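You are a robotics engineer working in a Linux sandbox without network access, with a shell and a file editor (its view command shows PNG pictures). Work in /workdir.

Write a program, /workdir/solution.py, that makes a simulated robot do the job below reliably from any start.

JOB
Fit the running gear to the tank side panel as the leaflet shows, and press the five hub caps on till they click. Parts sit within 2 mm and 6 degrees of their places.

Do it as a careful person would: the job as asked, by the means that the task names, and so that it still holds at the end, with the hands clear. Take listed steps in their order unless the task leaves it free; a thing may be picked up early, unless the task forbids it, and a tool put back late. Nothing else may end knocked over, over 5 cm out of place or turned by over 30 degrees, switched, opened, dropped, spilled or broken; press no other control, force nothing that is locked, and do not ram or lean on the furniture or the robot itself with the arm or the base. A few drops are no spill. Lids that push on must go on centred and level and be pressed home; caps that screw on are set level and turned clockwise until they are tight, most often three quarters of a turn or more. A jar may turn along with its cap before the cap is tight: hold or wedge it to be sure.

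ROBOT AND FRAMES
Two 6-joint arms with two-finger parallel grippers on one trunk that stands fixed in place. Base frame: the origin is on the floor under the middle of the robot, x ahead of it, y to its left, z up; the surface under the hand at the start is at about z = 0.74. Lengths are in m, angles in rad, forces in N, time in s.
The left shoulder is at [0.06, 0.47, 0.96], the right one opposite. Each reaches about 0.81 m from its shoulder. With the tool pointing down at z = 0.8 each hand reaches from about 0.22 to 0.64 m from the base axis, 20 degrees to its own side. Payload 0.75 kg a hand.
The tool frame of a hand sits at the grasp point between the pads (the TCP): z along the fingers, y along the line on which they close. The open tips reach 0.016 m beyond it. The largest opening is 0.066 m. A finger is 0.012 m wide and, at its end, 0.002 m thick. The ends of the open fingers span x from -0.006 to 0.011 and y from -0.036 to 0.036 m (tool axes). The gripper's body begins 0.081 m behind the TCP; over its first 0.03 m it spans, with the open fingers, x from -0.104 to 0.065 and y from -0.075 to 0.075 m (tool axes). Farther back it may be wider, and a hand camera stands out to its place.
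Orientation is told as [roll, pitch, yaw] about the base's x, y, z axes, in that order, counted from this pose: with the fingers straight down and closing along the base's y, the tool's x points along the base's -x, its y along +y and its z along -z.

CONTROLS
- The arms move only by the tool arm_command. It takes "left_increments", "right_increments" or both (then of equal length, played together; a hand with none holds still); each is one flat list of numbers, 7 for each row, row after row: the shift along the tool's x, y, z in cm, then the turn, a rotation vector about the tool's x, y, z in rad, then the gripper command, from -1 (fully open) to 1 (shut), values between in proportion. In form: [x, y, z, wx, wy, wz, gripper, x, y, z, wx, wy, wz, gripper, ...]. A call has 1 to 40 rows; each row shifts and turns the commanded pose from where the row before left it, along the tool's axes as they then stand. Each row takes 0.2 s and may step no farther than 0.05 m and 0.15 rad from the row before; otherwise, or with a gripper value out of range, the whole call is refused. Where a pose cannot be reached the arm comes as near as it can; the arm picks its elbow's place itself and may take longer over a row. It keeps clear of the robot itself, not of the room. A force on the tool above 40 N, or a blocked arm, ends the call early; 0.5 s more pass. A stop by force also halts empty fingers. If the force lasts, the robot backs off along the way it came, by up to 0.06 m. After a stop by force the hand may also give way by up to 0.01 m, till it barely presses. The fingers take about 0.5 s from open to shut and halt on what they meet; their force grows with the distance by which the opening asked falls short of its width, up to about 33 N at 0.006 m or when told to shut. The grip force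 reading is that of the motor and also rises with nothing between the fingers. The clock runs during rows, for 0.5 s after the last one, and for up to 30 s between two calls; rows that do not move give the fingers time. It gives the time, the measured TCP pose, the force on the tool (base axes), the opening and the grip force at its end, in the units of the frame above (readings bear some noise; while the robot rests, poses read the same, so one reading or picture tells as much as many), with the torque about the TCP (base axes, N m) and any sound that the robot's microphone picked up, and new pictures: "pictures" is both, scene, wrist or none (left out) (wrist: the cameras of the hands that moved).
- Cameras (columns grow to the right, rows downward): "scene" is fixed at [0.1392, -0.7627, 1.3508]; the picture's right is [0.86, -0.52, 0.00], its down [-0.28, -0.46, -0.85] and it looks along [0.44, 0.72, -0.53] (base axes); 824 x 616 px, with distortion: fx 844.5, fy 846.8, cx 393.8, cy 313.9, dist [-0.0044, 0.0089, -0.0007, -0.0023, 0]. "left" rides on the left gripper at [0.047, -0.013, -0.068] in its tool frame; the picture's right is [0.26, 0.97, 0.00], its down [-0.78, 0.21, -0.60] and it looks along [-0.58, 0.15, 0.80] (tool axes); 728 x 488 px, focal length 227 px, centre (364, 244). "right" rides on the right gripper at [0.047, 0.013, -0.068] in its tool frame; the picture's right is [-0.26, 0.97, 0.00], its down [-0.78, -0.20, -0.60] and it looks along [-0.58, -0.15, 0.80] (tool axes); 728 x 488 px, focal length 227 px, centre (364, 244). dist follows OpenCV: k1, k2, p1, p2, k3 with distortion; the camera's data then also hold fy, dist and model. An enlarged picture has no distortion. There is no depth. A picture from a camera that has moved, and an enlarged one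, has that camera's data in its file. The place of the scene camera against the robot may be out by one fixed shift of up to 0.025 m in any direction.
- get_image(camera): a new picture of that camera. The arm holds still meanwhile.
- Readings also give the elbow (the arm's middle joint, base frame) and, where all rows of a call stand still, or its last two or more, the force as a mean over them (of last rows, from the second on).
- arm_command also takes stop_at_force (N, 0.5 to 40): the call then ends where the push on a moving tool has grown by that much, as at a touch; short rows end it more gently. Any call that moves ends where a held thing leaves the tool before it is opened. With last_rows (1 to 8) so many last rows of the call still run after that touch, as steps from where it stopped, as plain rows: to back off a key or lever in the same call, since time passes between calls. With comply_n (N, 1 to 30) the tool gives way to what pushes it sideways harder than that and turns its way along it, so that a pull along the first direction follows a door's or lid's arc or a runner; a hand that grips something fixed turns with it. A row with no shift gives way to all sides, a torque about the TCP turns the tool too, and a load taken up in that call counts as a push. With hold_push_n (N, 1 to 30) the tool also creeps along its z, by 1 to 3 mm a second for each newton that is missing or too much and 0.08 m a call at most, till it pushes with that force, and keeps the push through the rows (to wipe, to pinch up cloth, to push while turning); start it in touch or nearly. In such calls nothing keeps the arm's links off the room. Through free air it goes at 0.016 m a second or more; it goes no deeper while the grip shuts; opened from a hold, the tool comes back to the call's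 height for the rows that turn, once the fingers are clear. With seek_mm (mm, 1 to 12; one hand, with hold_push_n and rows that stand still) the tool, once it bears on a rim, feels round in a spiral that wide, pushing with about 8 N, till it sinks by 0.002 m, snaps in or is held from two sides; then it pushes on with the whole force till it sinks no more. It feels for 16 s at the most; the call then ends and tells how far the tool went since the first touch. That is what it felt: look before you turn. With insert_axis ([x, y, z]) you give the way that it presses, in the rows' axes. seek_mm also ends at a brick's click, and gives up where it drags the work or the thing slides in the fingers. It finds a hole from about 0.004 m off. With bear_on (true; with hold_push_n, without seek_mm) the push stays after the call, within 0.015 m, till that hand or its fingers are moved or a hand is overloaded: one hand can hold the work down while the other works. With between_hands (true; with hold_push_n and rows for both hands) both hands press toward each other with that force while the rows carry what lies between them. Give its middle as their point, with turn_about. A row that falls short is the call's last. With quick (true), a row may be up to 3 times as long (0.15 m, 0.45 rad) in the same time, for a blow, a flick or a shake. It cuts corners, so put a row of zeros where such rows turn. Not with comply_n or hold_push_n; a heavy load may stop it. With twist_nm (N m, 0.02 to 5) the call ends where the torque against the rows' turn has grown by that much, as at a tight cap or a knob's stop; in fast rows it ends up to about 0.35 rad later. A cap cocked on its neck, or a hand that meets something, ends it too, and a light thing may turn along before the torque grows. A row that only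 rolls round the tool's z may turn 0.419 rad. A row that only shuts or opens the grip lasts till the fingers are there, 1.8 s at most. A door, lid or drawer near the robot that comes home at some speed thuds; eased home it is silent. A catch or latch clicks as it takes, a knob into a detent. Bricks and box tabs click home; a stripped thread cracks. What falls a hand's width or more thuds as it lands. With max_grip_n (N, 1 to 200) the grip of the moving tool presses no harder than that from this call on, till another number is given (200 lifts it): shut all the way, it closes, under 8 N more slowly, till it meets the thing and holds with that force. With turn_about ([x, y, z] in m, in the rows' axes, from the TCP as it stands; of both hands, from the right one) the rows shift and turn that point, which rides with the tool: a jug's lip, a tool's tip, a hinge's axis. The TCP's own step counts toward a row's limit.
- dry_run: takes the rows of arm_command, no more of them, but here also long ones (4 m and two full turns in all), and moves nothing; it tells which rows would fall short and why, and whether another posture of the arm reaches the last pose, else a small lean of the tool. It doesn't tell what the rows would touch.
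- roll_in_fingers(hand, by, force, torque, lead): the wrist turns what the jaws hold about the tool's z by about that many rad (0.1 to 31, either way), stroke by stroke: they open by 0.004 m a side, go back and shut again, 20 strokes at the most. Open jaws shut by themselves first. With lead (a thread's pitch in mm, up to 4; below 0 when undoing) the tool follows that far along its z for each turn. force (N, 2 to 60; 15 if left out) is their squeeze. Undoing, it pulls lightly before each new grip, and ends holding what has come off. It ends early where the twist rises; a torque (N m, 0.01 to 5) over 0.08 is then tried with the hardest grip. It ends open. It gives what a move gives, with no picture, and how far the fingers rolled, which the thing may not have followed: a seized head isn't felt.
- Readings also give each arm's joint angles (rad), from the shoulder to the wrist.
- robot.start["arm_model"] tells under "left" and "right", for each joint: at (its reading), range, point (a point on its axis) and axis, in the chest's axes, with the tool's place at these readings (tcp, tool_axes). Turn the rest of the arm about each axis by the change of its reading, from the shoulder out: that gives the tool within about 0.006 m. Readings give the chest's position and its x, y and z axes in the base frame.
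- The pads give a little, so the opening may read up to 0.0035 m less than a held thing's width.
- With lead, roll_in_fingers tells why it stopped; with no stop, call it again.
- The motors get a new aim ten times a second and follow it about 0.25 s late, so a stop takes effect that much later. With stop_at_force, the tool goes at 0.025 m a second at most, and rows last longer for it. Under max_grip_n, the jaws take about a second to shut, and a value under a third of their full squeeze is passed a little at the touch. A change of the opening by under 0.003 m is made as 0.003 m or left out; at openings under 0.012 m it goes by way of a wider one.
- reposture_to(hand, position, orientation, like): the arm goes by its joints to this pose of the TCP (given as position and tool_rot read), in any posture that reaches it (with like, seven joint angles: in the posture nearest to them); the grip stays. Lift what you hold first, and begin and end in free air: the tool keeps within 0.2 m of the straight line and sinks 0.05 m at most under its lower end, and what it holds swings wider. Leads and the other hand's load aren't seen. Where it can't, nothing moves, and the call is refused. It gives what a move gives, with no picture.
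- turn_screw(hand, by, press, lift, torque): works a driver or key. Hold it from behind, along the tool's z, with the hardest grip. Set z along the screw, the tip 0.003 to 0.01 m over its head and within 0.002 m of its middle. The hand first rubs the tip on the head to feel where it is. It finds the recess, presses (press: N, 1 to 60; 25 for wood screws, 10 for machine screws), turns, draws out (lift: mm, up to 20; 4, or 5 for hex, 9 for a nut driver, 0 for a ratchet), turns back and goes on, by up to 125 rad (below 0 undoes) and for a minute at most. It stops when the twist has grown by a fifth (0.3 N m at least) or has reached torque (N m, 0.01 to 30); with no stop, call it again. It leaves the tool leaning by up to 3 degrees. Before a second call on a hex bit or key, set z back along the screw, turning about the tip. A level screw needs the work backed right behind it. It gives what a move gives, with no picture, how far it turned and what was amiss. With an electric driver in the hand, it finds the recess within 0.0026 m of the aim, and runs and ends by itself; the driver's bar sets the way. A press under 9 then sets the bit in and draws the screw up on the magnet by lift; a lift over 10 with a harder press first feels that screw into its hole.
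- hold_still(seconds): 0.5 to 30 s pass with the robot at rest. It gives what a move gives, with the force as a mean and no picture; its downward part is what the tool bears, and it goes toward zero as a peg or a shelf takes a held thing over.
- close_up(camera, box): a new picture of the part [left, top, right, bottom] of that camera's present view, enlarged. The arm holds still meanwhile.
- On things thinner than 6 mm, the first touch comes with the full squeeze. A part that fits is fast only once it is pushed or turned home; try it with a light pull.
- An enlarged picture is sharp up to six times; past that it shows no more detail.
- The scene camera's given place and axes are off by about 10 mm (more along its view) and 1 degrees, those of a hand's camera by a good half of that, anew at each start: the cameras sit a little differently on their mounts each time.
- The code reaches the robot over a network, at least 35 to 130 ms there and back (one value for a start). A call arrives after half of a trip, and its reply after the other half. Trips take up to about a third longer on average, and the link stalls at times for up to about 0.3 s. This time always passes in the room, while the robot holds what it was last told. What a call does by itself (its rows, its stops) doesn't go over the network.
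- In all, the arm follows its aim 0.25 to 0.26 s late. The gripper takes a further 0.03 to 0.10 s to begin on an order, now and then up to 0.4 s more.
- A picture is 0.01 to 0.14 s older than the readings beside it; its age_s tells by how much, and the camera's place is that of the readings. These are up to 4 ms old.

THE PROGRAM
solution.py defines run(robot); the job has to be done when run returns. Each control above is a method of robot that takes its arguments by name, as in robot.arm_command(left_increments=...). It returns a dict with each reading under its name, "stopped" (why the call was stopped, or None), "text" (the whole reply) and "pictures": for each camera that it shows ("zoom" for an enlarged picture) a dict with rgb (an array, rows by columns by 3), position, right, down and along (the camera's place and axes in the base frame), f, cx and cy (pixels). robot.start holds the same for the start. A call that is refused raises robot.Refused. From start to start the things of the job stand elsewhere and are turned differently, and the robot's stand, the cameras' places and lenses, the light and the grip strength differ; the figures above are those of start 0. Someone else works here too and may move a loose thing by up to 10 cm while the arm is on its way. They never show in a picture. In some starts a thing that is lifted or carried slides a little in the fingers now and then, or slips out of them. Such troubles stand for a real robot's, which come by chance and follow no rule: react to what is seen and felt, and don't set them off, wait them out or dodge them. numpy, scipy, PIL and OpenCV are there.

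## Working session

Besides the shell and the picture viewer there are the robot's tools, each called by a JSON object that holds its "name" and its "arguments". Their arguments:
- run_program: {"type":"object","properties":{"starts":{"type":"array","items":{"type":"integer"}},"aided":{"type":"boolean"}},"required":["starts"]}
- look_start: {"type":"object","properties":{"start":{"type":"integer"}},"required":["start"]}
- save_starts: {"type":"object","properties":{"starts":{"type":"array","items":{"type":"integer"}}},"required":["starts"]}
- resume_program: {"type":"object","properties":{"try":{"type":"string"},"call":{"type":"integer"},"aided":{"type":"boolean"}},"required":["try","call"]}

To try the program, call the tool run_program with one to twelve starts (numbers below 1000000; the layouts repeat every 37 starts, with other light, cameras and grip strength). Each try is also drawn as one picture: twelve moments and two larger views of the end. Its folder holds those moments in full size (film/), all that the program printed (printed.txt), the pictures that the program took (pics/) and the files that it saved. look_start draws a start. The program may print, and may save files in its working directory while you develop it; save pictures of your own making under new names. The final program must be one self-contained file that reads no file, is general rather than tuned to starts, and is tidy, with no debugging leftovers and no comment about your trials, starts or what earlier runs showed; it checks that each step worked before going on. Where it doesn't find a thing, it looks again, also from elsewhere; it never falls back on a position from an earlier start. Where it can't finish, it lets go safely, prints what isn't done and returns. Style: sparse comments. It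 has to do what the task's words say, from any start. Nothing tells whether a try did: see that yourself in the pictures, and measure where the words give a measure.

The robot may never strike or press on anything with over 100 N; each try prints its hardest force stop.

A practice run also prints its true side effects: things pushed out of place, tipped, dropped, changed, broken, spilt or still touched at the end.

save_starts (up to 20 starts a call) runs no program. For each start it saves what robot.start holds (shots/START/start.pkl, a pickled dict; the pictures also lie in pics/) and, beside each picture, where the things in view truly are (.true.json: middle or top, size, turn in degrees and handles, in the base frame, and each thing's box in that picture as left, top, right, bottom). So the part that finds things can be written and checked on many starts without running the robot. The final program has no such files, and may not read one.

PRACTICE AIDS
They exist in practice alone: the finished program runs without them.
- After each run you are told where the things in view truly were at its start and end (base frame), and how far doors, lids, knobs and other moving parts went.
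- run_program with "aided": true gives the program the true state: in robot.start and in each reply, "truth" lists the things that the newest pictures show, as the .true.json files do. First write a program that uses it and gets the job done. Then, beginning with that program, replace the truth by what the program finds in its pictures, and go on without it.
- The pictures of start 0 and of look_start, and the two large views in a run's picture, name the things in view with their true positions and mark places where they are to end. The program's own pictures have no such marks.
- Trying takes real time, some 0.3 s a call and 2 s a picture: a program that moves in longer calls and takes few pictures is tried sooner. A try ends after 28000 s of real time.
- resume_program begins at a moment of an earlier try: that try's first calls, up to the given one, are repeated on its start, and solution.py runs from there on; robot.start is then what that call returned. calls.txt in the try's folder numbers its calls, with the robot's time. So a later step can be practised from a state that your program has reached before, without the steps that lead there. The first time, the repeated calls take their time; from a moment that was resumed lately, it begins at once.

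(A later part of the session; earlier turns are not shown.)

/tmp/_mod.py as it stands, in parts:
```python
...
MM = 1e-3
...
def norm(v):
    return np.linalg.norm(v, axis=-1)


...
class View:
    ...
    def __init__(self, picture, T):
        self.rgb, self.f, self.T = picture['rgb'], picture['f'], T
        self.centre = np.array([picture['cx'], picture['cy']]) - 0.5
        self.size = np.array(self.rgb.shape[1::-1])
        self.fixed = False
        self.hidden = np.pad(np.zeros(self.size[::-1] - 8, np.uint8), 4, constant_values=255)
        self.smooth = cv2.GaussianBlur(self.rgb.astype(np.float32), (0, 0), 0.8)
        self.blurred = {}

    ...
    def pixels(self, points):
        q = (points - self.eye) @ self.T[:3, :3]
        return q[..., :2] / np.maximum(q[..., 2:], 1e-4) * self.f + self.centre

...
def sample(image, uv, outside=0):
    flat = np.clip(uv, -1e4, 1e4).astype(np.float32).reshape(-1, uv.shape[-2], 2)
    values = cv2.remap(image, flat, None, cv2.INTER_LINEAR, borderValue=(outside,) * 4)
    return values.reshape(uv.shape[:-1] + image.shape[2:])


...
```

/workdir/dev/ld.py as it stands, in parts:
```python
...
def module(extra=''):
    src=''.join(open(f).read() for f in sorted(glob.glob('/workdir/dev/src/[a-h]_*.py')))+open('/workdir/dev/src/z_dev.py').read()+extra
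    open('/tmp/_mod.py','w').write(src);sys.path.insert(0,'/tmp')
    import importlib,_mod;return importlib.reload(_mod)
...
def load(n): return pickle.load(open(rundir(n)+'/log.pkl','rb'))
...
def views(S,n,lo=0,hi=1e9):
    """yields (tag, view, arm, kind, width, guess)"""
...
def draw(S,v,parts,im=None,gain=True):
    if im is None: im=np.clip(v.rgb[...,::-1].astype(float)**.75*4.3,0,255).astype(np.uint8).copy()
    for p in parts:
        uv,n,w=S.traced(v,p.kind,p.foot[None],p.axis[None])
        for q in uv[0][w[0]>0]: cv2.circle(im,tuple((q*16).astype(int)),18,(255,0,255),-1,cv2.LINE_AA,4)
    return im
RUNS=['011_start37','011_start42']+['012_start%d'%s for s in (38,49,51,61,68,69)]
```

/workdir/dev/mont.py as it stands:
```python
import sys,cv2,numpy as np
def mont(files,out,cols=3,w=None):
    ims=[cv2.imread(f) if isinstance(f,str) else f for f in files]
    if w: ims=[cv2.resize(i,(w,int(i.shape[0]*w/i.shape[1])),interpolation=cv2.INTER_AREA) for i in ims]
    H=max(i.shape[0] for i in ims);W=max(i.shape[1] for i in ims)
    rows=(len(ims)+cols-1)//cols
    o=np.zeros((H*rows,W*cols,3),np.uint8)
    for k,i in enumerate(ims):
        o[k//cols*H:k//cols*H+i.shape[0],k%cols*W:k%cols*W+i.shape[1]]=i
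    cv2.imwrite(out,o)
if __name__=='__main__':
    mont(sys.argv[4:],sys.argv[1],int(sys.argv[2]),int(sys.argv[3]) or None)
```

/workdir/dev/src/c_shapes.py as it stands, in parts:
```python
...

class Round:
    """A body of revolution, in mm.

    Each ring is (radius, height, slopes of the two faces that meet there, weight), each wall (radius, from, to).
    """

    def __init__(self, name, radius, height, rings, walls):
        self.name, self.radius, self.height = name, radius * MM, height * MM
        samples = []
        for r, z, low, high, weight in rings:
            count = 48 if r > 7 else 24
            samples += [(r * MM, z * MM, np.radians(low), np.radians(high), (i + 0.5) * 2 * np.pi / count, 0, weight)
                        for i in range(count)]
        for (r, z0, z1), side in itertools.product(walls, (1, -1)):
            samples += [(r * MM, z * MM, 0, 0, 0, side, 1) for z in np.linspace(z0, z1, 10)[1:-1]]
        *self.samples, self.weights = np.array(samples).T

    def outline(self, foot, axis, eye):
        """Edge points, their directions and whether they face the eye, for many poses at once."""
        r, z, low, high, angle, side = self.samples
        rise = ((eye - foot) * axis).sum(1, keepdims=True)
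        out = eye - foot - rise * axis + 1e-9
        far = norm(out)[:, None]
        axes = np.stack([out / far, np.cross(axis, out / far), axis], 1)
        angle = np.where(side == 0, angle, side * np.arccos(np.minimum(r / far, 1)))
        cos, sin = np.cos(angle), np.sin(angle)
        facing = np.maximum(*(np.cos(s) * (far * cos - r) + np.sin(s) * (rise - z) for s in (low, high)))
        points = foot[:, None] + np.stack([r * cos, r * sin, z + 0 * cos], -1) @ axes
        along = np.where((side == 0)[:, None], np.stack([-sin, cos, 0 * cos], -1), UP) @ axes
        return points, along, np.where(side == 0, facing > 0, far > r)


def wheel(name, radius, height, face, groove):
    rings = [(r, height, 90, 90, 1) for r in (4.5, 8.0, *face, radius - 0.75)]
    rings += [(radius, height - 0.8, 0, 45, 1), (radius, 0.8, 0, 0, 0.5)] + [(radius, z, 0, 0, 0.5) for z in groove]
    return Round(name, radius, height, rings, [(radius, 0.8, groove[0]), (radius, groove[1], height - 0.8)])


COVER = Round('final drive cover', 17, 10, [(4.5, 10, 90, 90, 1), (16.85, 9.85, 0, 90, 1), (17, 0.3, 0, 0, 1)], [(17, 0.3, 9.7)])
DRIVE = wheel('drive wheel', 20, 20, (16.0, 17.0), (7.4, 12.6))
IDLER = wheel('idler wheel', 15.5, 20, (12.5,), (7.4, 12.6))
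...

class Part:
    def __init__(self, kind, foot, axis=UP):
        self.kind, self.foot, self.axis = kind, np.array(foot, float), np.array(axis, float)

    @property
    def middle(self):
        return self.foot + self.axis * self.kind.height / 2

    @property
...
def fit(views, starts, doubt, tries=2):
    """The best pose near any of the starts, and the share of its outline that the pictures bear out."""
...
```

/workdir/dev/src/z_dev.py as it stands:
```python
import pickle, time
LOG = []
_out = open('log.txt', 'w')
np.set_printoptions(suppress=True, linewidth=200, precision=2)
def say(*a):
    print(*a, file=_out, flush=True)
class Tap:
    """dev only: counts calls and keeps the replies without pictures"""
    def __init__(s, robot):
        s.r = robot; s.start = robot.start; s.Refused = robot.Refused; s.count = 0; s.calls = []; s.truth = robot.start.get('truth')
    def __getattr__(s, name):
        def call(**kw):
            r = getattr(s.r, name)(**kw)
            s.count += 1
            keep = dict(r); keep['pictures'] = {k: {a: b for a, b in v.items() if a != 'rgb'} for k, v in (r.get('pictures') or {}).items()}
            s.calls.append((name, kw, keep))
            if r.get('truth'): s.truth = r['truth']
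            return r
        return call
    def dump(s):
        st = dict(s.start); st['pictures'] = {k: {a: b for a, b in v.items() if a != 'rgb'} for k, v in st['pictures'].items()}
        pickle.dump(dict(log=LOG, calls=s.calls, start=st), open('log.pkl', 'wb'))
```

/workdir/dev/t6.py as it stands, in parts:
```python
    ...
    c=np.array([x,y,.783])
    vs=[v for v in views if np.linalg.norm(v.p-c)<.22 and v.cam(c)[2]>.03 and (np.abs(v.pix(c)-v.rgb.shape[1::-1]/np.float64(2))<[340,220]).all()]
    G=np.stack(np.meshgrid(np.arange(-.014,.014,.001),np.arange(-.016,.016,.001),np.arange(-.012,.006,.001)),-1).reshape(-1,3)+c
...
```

View /tmp/m.png

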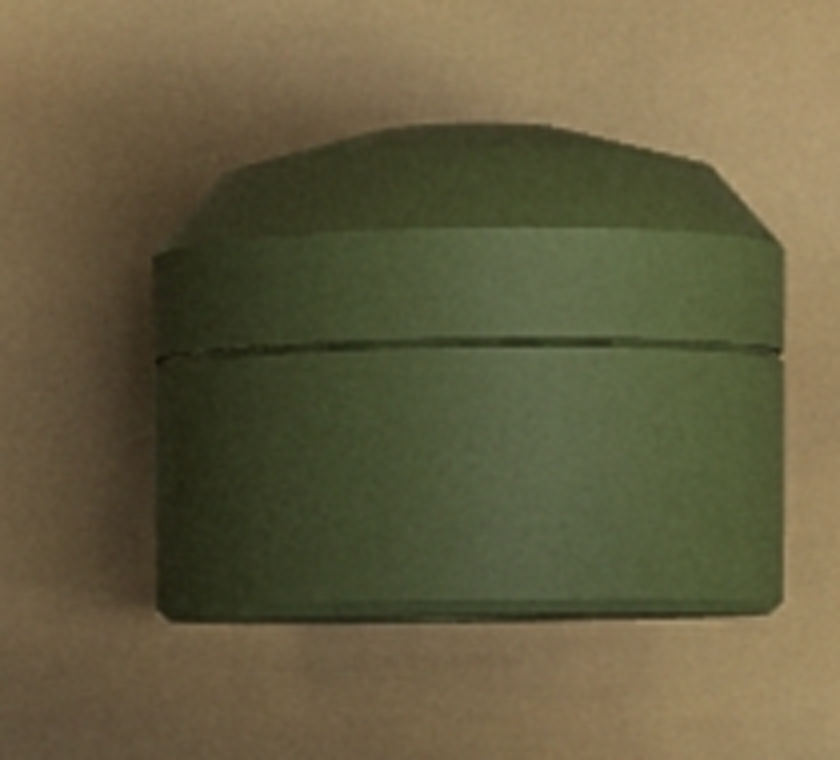

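```bash
cd /workdir/dev; python - <<'E'
s=open('src/c_shapes.py').read()
a=s.index('class Round:');b=s.index('class Part:')
new='''class Round:
    """A body of revolution, in mm.

    Each ring is (radius, height, slopes of the two faces that meet there, weight). A wall is given by the radius and
    height at its two ends. Walls, and rings of negative weight, show only where they form the silhouette.
    """

    def __init__(self, name, radius, height, rings, walls):
        self.name, self.radius, self.height = name, radius * MM, height * MM
        samples = []
        for r, z, low, high, weight in rings:
            count = 48 if r > 5 else 24
            samples += [(r * MM, z * MM, np.radians(low), np.radians(high), (i + 0.5) * 2 * np.pi / count, 0, weight)
                        for i in range(count)]
        for (r0, z0, r1, z1), side in itertools.product(walls, (1, -1)):
            slope = np.arctan2(r0 - r1, z1 - z0)
            count = 2 * int(np.clip(np.hypot(r1 - r0, z1 - z0) / 2, 2, 8))
            samples += [(r * MM, z * MM, slope, slope, 0, side, 1) for r, z in np.linspace((r0, z0), (r1, z1), count + 2)[1:-1]]
        *self.samples, weights = np.array(samples).T
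        self.weights, self.crease = np.abs(weights), weights > 0

    def outline(self, foot, axis, eye):
        """Edge points, their directions and whether they show, for many poses at once."""
        r, z, low, high, angle, side = self.samples
        rise = ((eye - foot) * axis).sum(1, keepdims=True)
        out = eye - foot - rise * axis + 1e-9
        far = norm(out)[:, None]
        axes = np.stack([out / far, np.cross(axis, out / far), axis], 1)
        grazing = (r - np.tan(low * np.abs(side)) * (rise - z)) / far
        angle = np.where(side == 0, angle, side * np.arccos(np.clip(grazing, -1, 1)))
        cos, sin = np.cos(angle), np.sin(angle)
        lower, upper = (np.cos(s) * (far * cos - r) + np.sin(s) * (rise - z) > 0 for s in (low, high))
        points = foot[:, None] + np.stack([r * cos, r * sin, z + 0 * cos], -1) @ axes
        along = np.where((side == 0)[:, None], np.stack([-sin, cos, 0 * cos], -1),
                         np.stack([-np.sin(low) * cos, -np.sin(low) * sin, np.cos(low) + 0 * cos], -1)) @ axes
        return points, along, np.where(side == 0, (lower ^ upper) | (lower & self.crease), np.abs(grazing) < 0.9)


def wheel(name, radius, height, face, groove):
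    rings = [(r, height, 90, 90, 1) for r in (4.5, 8.0, *face, radius - 0.75)]
    rings += [(radius, height - 0.8, 0, 45, 1), (radius, 0.8, 0, 0, 0.5)] + [(radius, z, 0, 0, 0.5) for z in groove]
    return Round(name, radius, height, rings, [(radius, 0.8, radius, groove[0]), (radius, groove[1], radius, height - 0.8)])


COVER = Round('final drive cover', 17, 10, [(4.5, 10, 90, 90, 1), (16.85, 9.85, 0, 90, 1), (17, 0.3, 0, 0, 1)], [(17, 0.3, 17, 9.7)])
DRIVE = wheel('drive wheel', 20, 20, (16.0, 17.0), (7.4, 12.6))
IDLER = wheel('idler wheel', 15.5, 20, (12.5,), (7.4, 12.6))
RUBBER = wheel('rubber-tyred wheel', 26, 22, (20.5, 21.5), (8.2, 13.8))
STEEL = wheel('steel-rimmed wheel', 25, 22, (21.6, 22.7), (8.2, 13.8))
CAP = Round('hub cap', 8, 12.4,
            [(8, 9.4, 0, 44, 1), (6.1, 11.4, 44, 76, -1), (8, 6.6, 0, 0, 0.3), (7.9, 0.2, -90, 0, 1), (2.5, 0, -90, -90, 1)],
            [(8, 0.2, 8, 9.4), (8, 9.4, 6.1, 11.4), (6.1, 11.4, 2, 12.4)])
AXLE = Round('axle', 3, 37, [(3, 31.2, 0, 90, 1), (1.8, 36.3, 0, 60, 1)], [(3, 10, 3, 31), (2, 32, 2, 36)])
DRIVE_PIN = Round('drive pin', 3, 34, [(2.8, 33.5, 0, 60, 1)], [(3, 6, 3, 33)])
IDLER_PIN = Round('idler pin', 3, 32, [(2.8, 31.5, 0, 60, 1), (8, 11, 0, 90, 0.5)], [(3, 12, 3, 31)])


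'''
open('src/c_shapes.py','w').write(s[:a]+new+s[b:])
E
cat > t14.py <<'E'
from ld import *
S=module()
d=pickle.load(open('/workdir/runs/008_start18/log.pkl','rb')) if 0 else None
ims=[]
PINS=[(S.DRIVE_PIN,80.6,168.7)]+[(S.AXLE,56.4,y) for y in(116.3,62.3,8,-56.2,-112.2)]+[(S.IDLER_PIN,80.8,-168.7)]
for R in RUNS[2:6]:
    d,V=views(S,R)
    for v in V:
        if v.tag[0]=='panel' and v.kind=='zoom':
            P=[S.Part(k,(x/1e3,y/1e3,0)) for k,x,y in PINS]
            ims.append(draw(S,v,P))
mont(ims,'/tmp/m.png',3,640)
E
python t14.py
```

```text
(no output)
```

View /tmp/m.png

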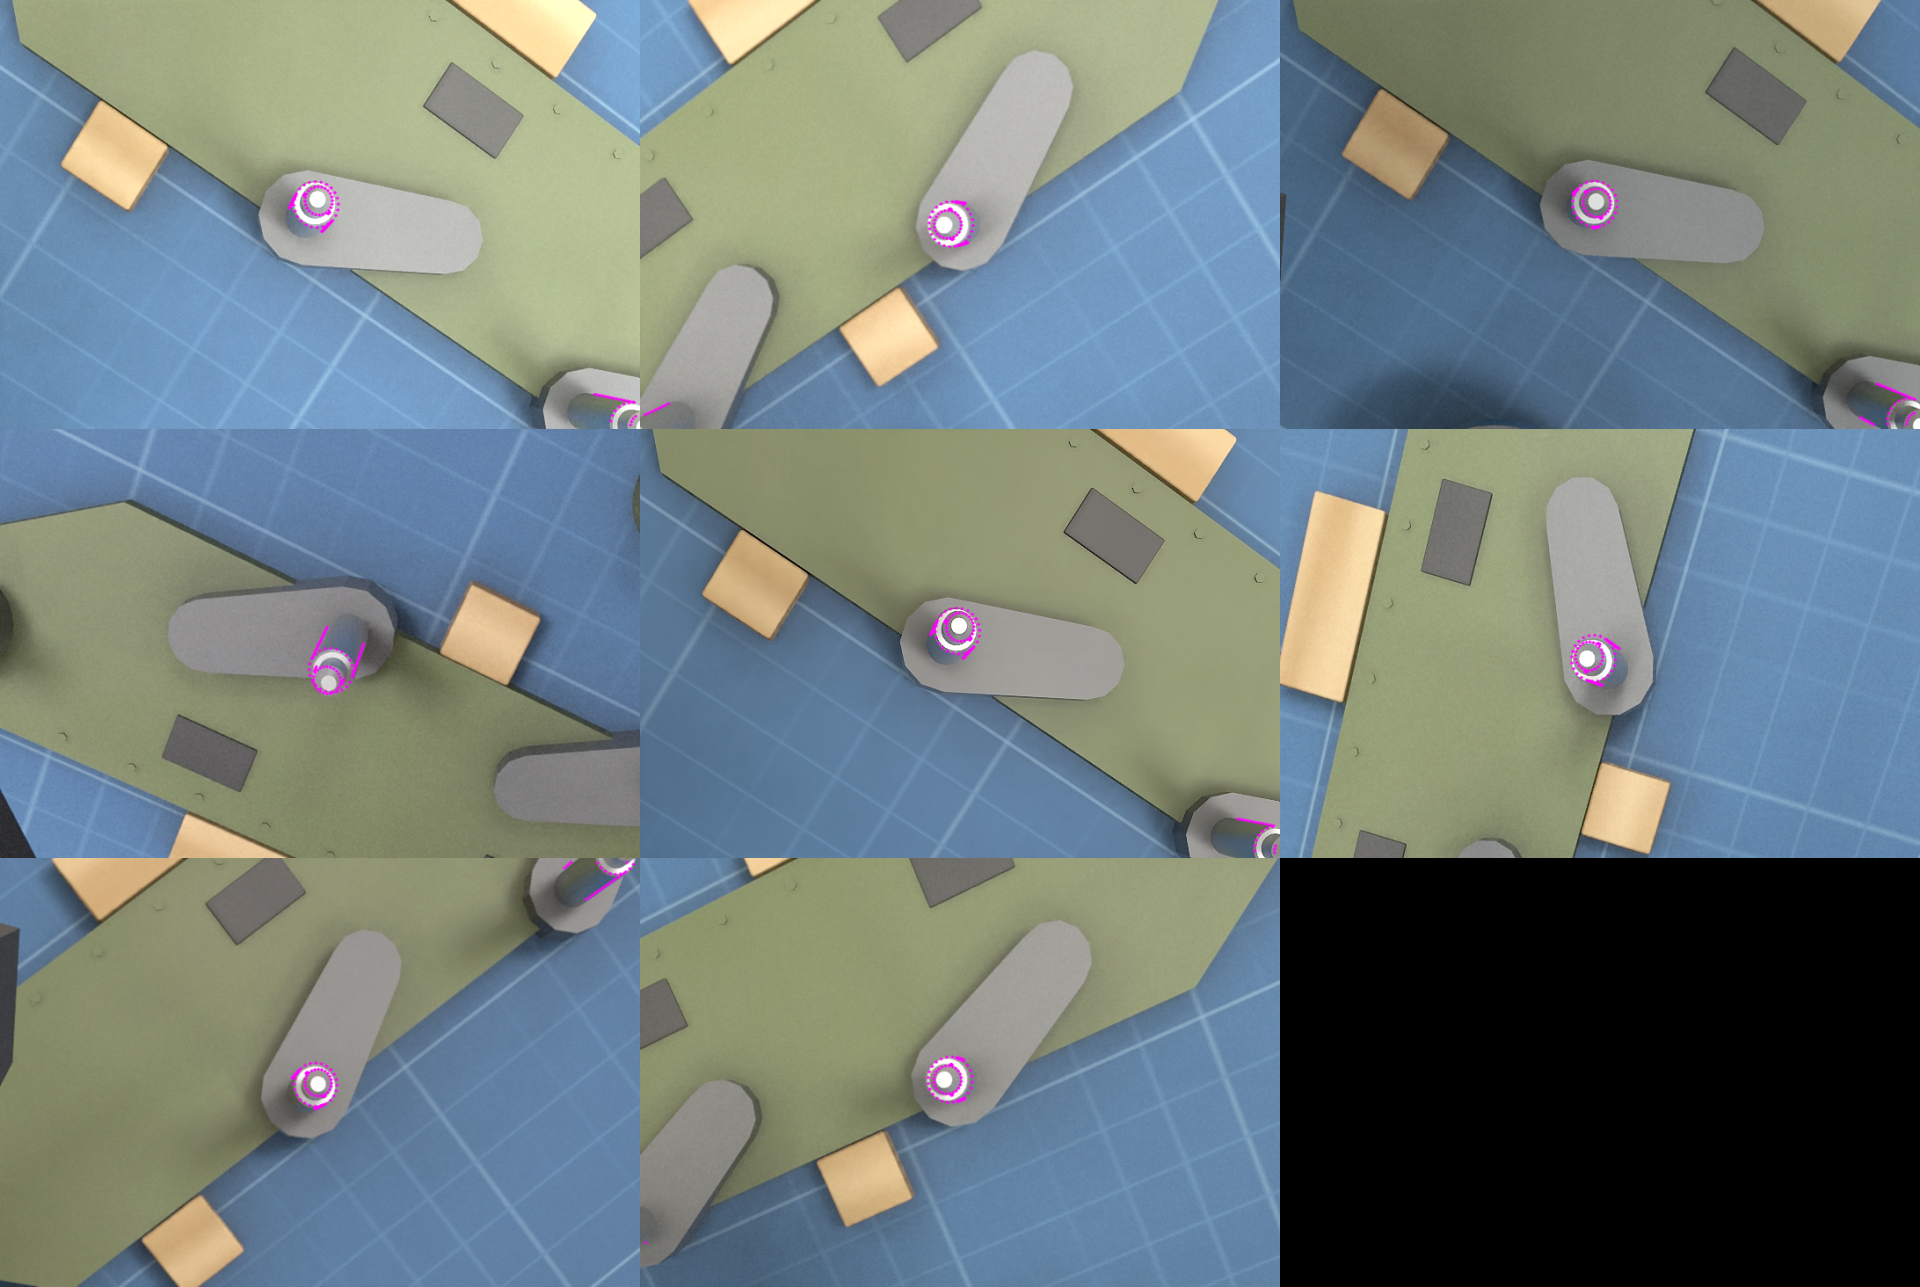

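```bash
cd /workdir/dev; sed -i 's/(1.8, 36.3, 0, 60, 1)\]/(2, 36, 0, 45, 0.5), (1, 37, 45, 90, 1)]/' src/c_shapes.py; cat > t15.py <<'E'
from ld import *
S=module()
K={'final':S.COVER,'drive':S.DRIVE,'small':S.IDLER,'rubber-tyred':S.RUBBER,'steel-rimmed':S.STEEL,'hub':S.CAP}
maps={}
for R in RUNS[:8]:
    d,V=views(S,R);b=[e for e in d['log'] if e[0]=='truth'][0][2]
    for v in V:
        if v.tag[0]!='hover' or v.kind!='zoom':continue
        t=v.tag[1];k=K[t['name'].split()[0]];p=np.array(t['centre'])-b-[0,0,.748]
        if t['tilt']>1 or k is S.CAP: continue
        z0=0 if p[2]>k.height/2-.004 else -.008
        P,sh=S.fit([v],[S.Part(k,(p[0],p[1],z0))],np.array([.002,.002,1e-5,1e-4,1e-4]),2)
        r=np.arange(2,28,.04)*1e-3;z=k.height+np.arange(-5,2,.1)*1e-3;a=np.arange(90)*np.pi/45
        pts=P.foot+np.stack(np.broadcast_arrays(r[None,:,None]*np.cos(a),r[None,:,None]*np.sin(a),z[:,None,None]),-1)
        im=np.log(v.smooth+10)
        c=S.sample(im,v.pixels(pts).reshape(len(z),-1,2)).reshape(len(z),len(r),len(a),3)
        g=S.norm(c[:,4:]-c[:,:-4]);g=g/(g+.1)
        maps.setdefault(k.name,[]).append(g.mean(-1))
rows=[]
for n,m in maps.items():
    m=np.mean(m,0);print(n,len(maps[n]))
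    from scipy import ndimage
    pk=(ndimage.maximum_filter(m,(25,13))==m)&(m>.25)
    print(' ',[(round(2+(j+2)*.04,2),round(-5+i*.1,1),round(m[i,j],2)) for i,j in sorted(zip(*np.nonzero(pk)),key=lambda t:t[1])].__repr__().replace('np.float64','').replace('np.float32',''))
    im=cv2.resize(np.clip(m[::-1]*330,0,255).astype(np.uint8),None,fx=2,fy=2);cv2.putText(im,n,(5,20),0,.6,255);rows.append(im)
cv2.imwrite('/tmp/m.png',np.vstack(rows))
E
python t15.py
```

```text
Traceback (most recent call last):
  File "/workdir/dev/t15.py", line 16, in <module>
    c=S.sample(im,v.pixels(pts).reshape(len(z),-1,2)).reshape(len(z),len(r),len(a),3)
      ~~~~~~~~^^^^^^^^^^^^^^^^^^^^^^^^^^^^^^^^^^^^^^^
  File "/tmp/_mod.py", line 183, in sample
    values = cv2.remap(image, flat, None, cv2.INTER_LINEAR, borderValue=(outside,) * 4)
cv2.error: OpenCV(4.12.0) /io/opencv/modules/imgproc/src/imgwarp.cpp:1713: error: (-215:Assertion failed) dst.cols < SHRT_MAX && dst.rows < SHRT_MAX && src.cols < SHRT_MAX && src.rows < SHRT_MAX in function 'remap'
```

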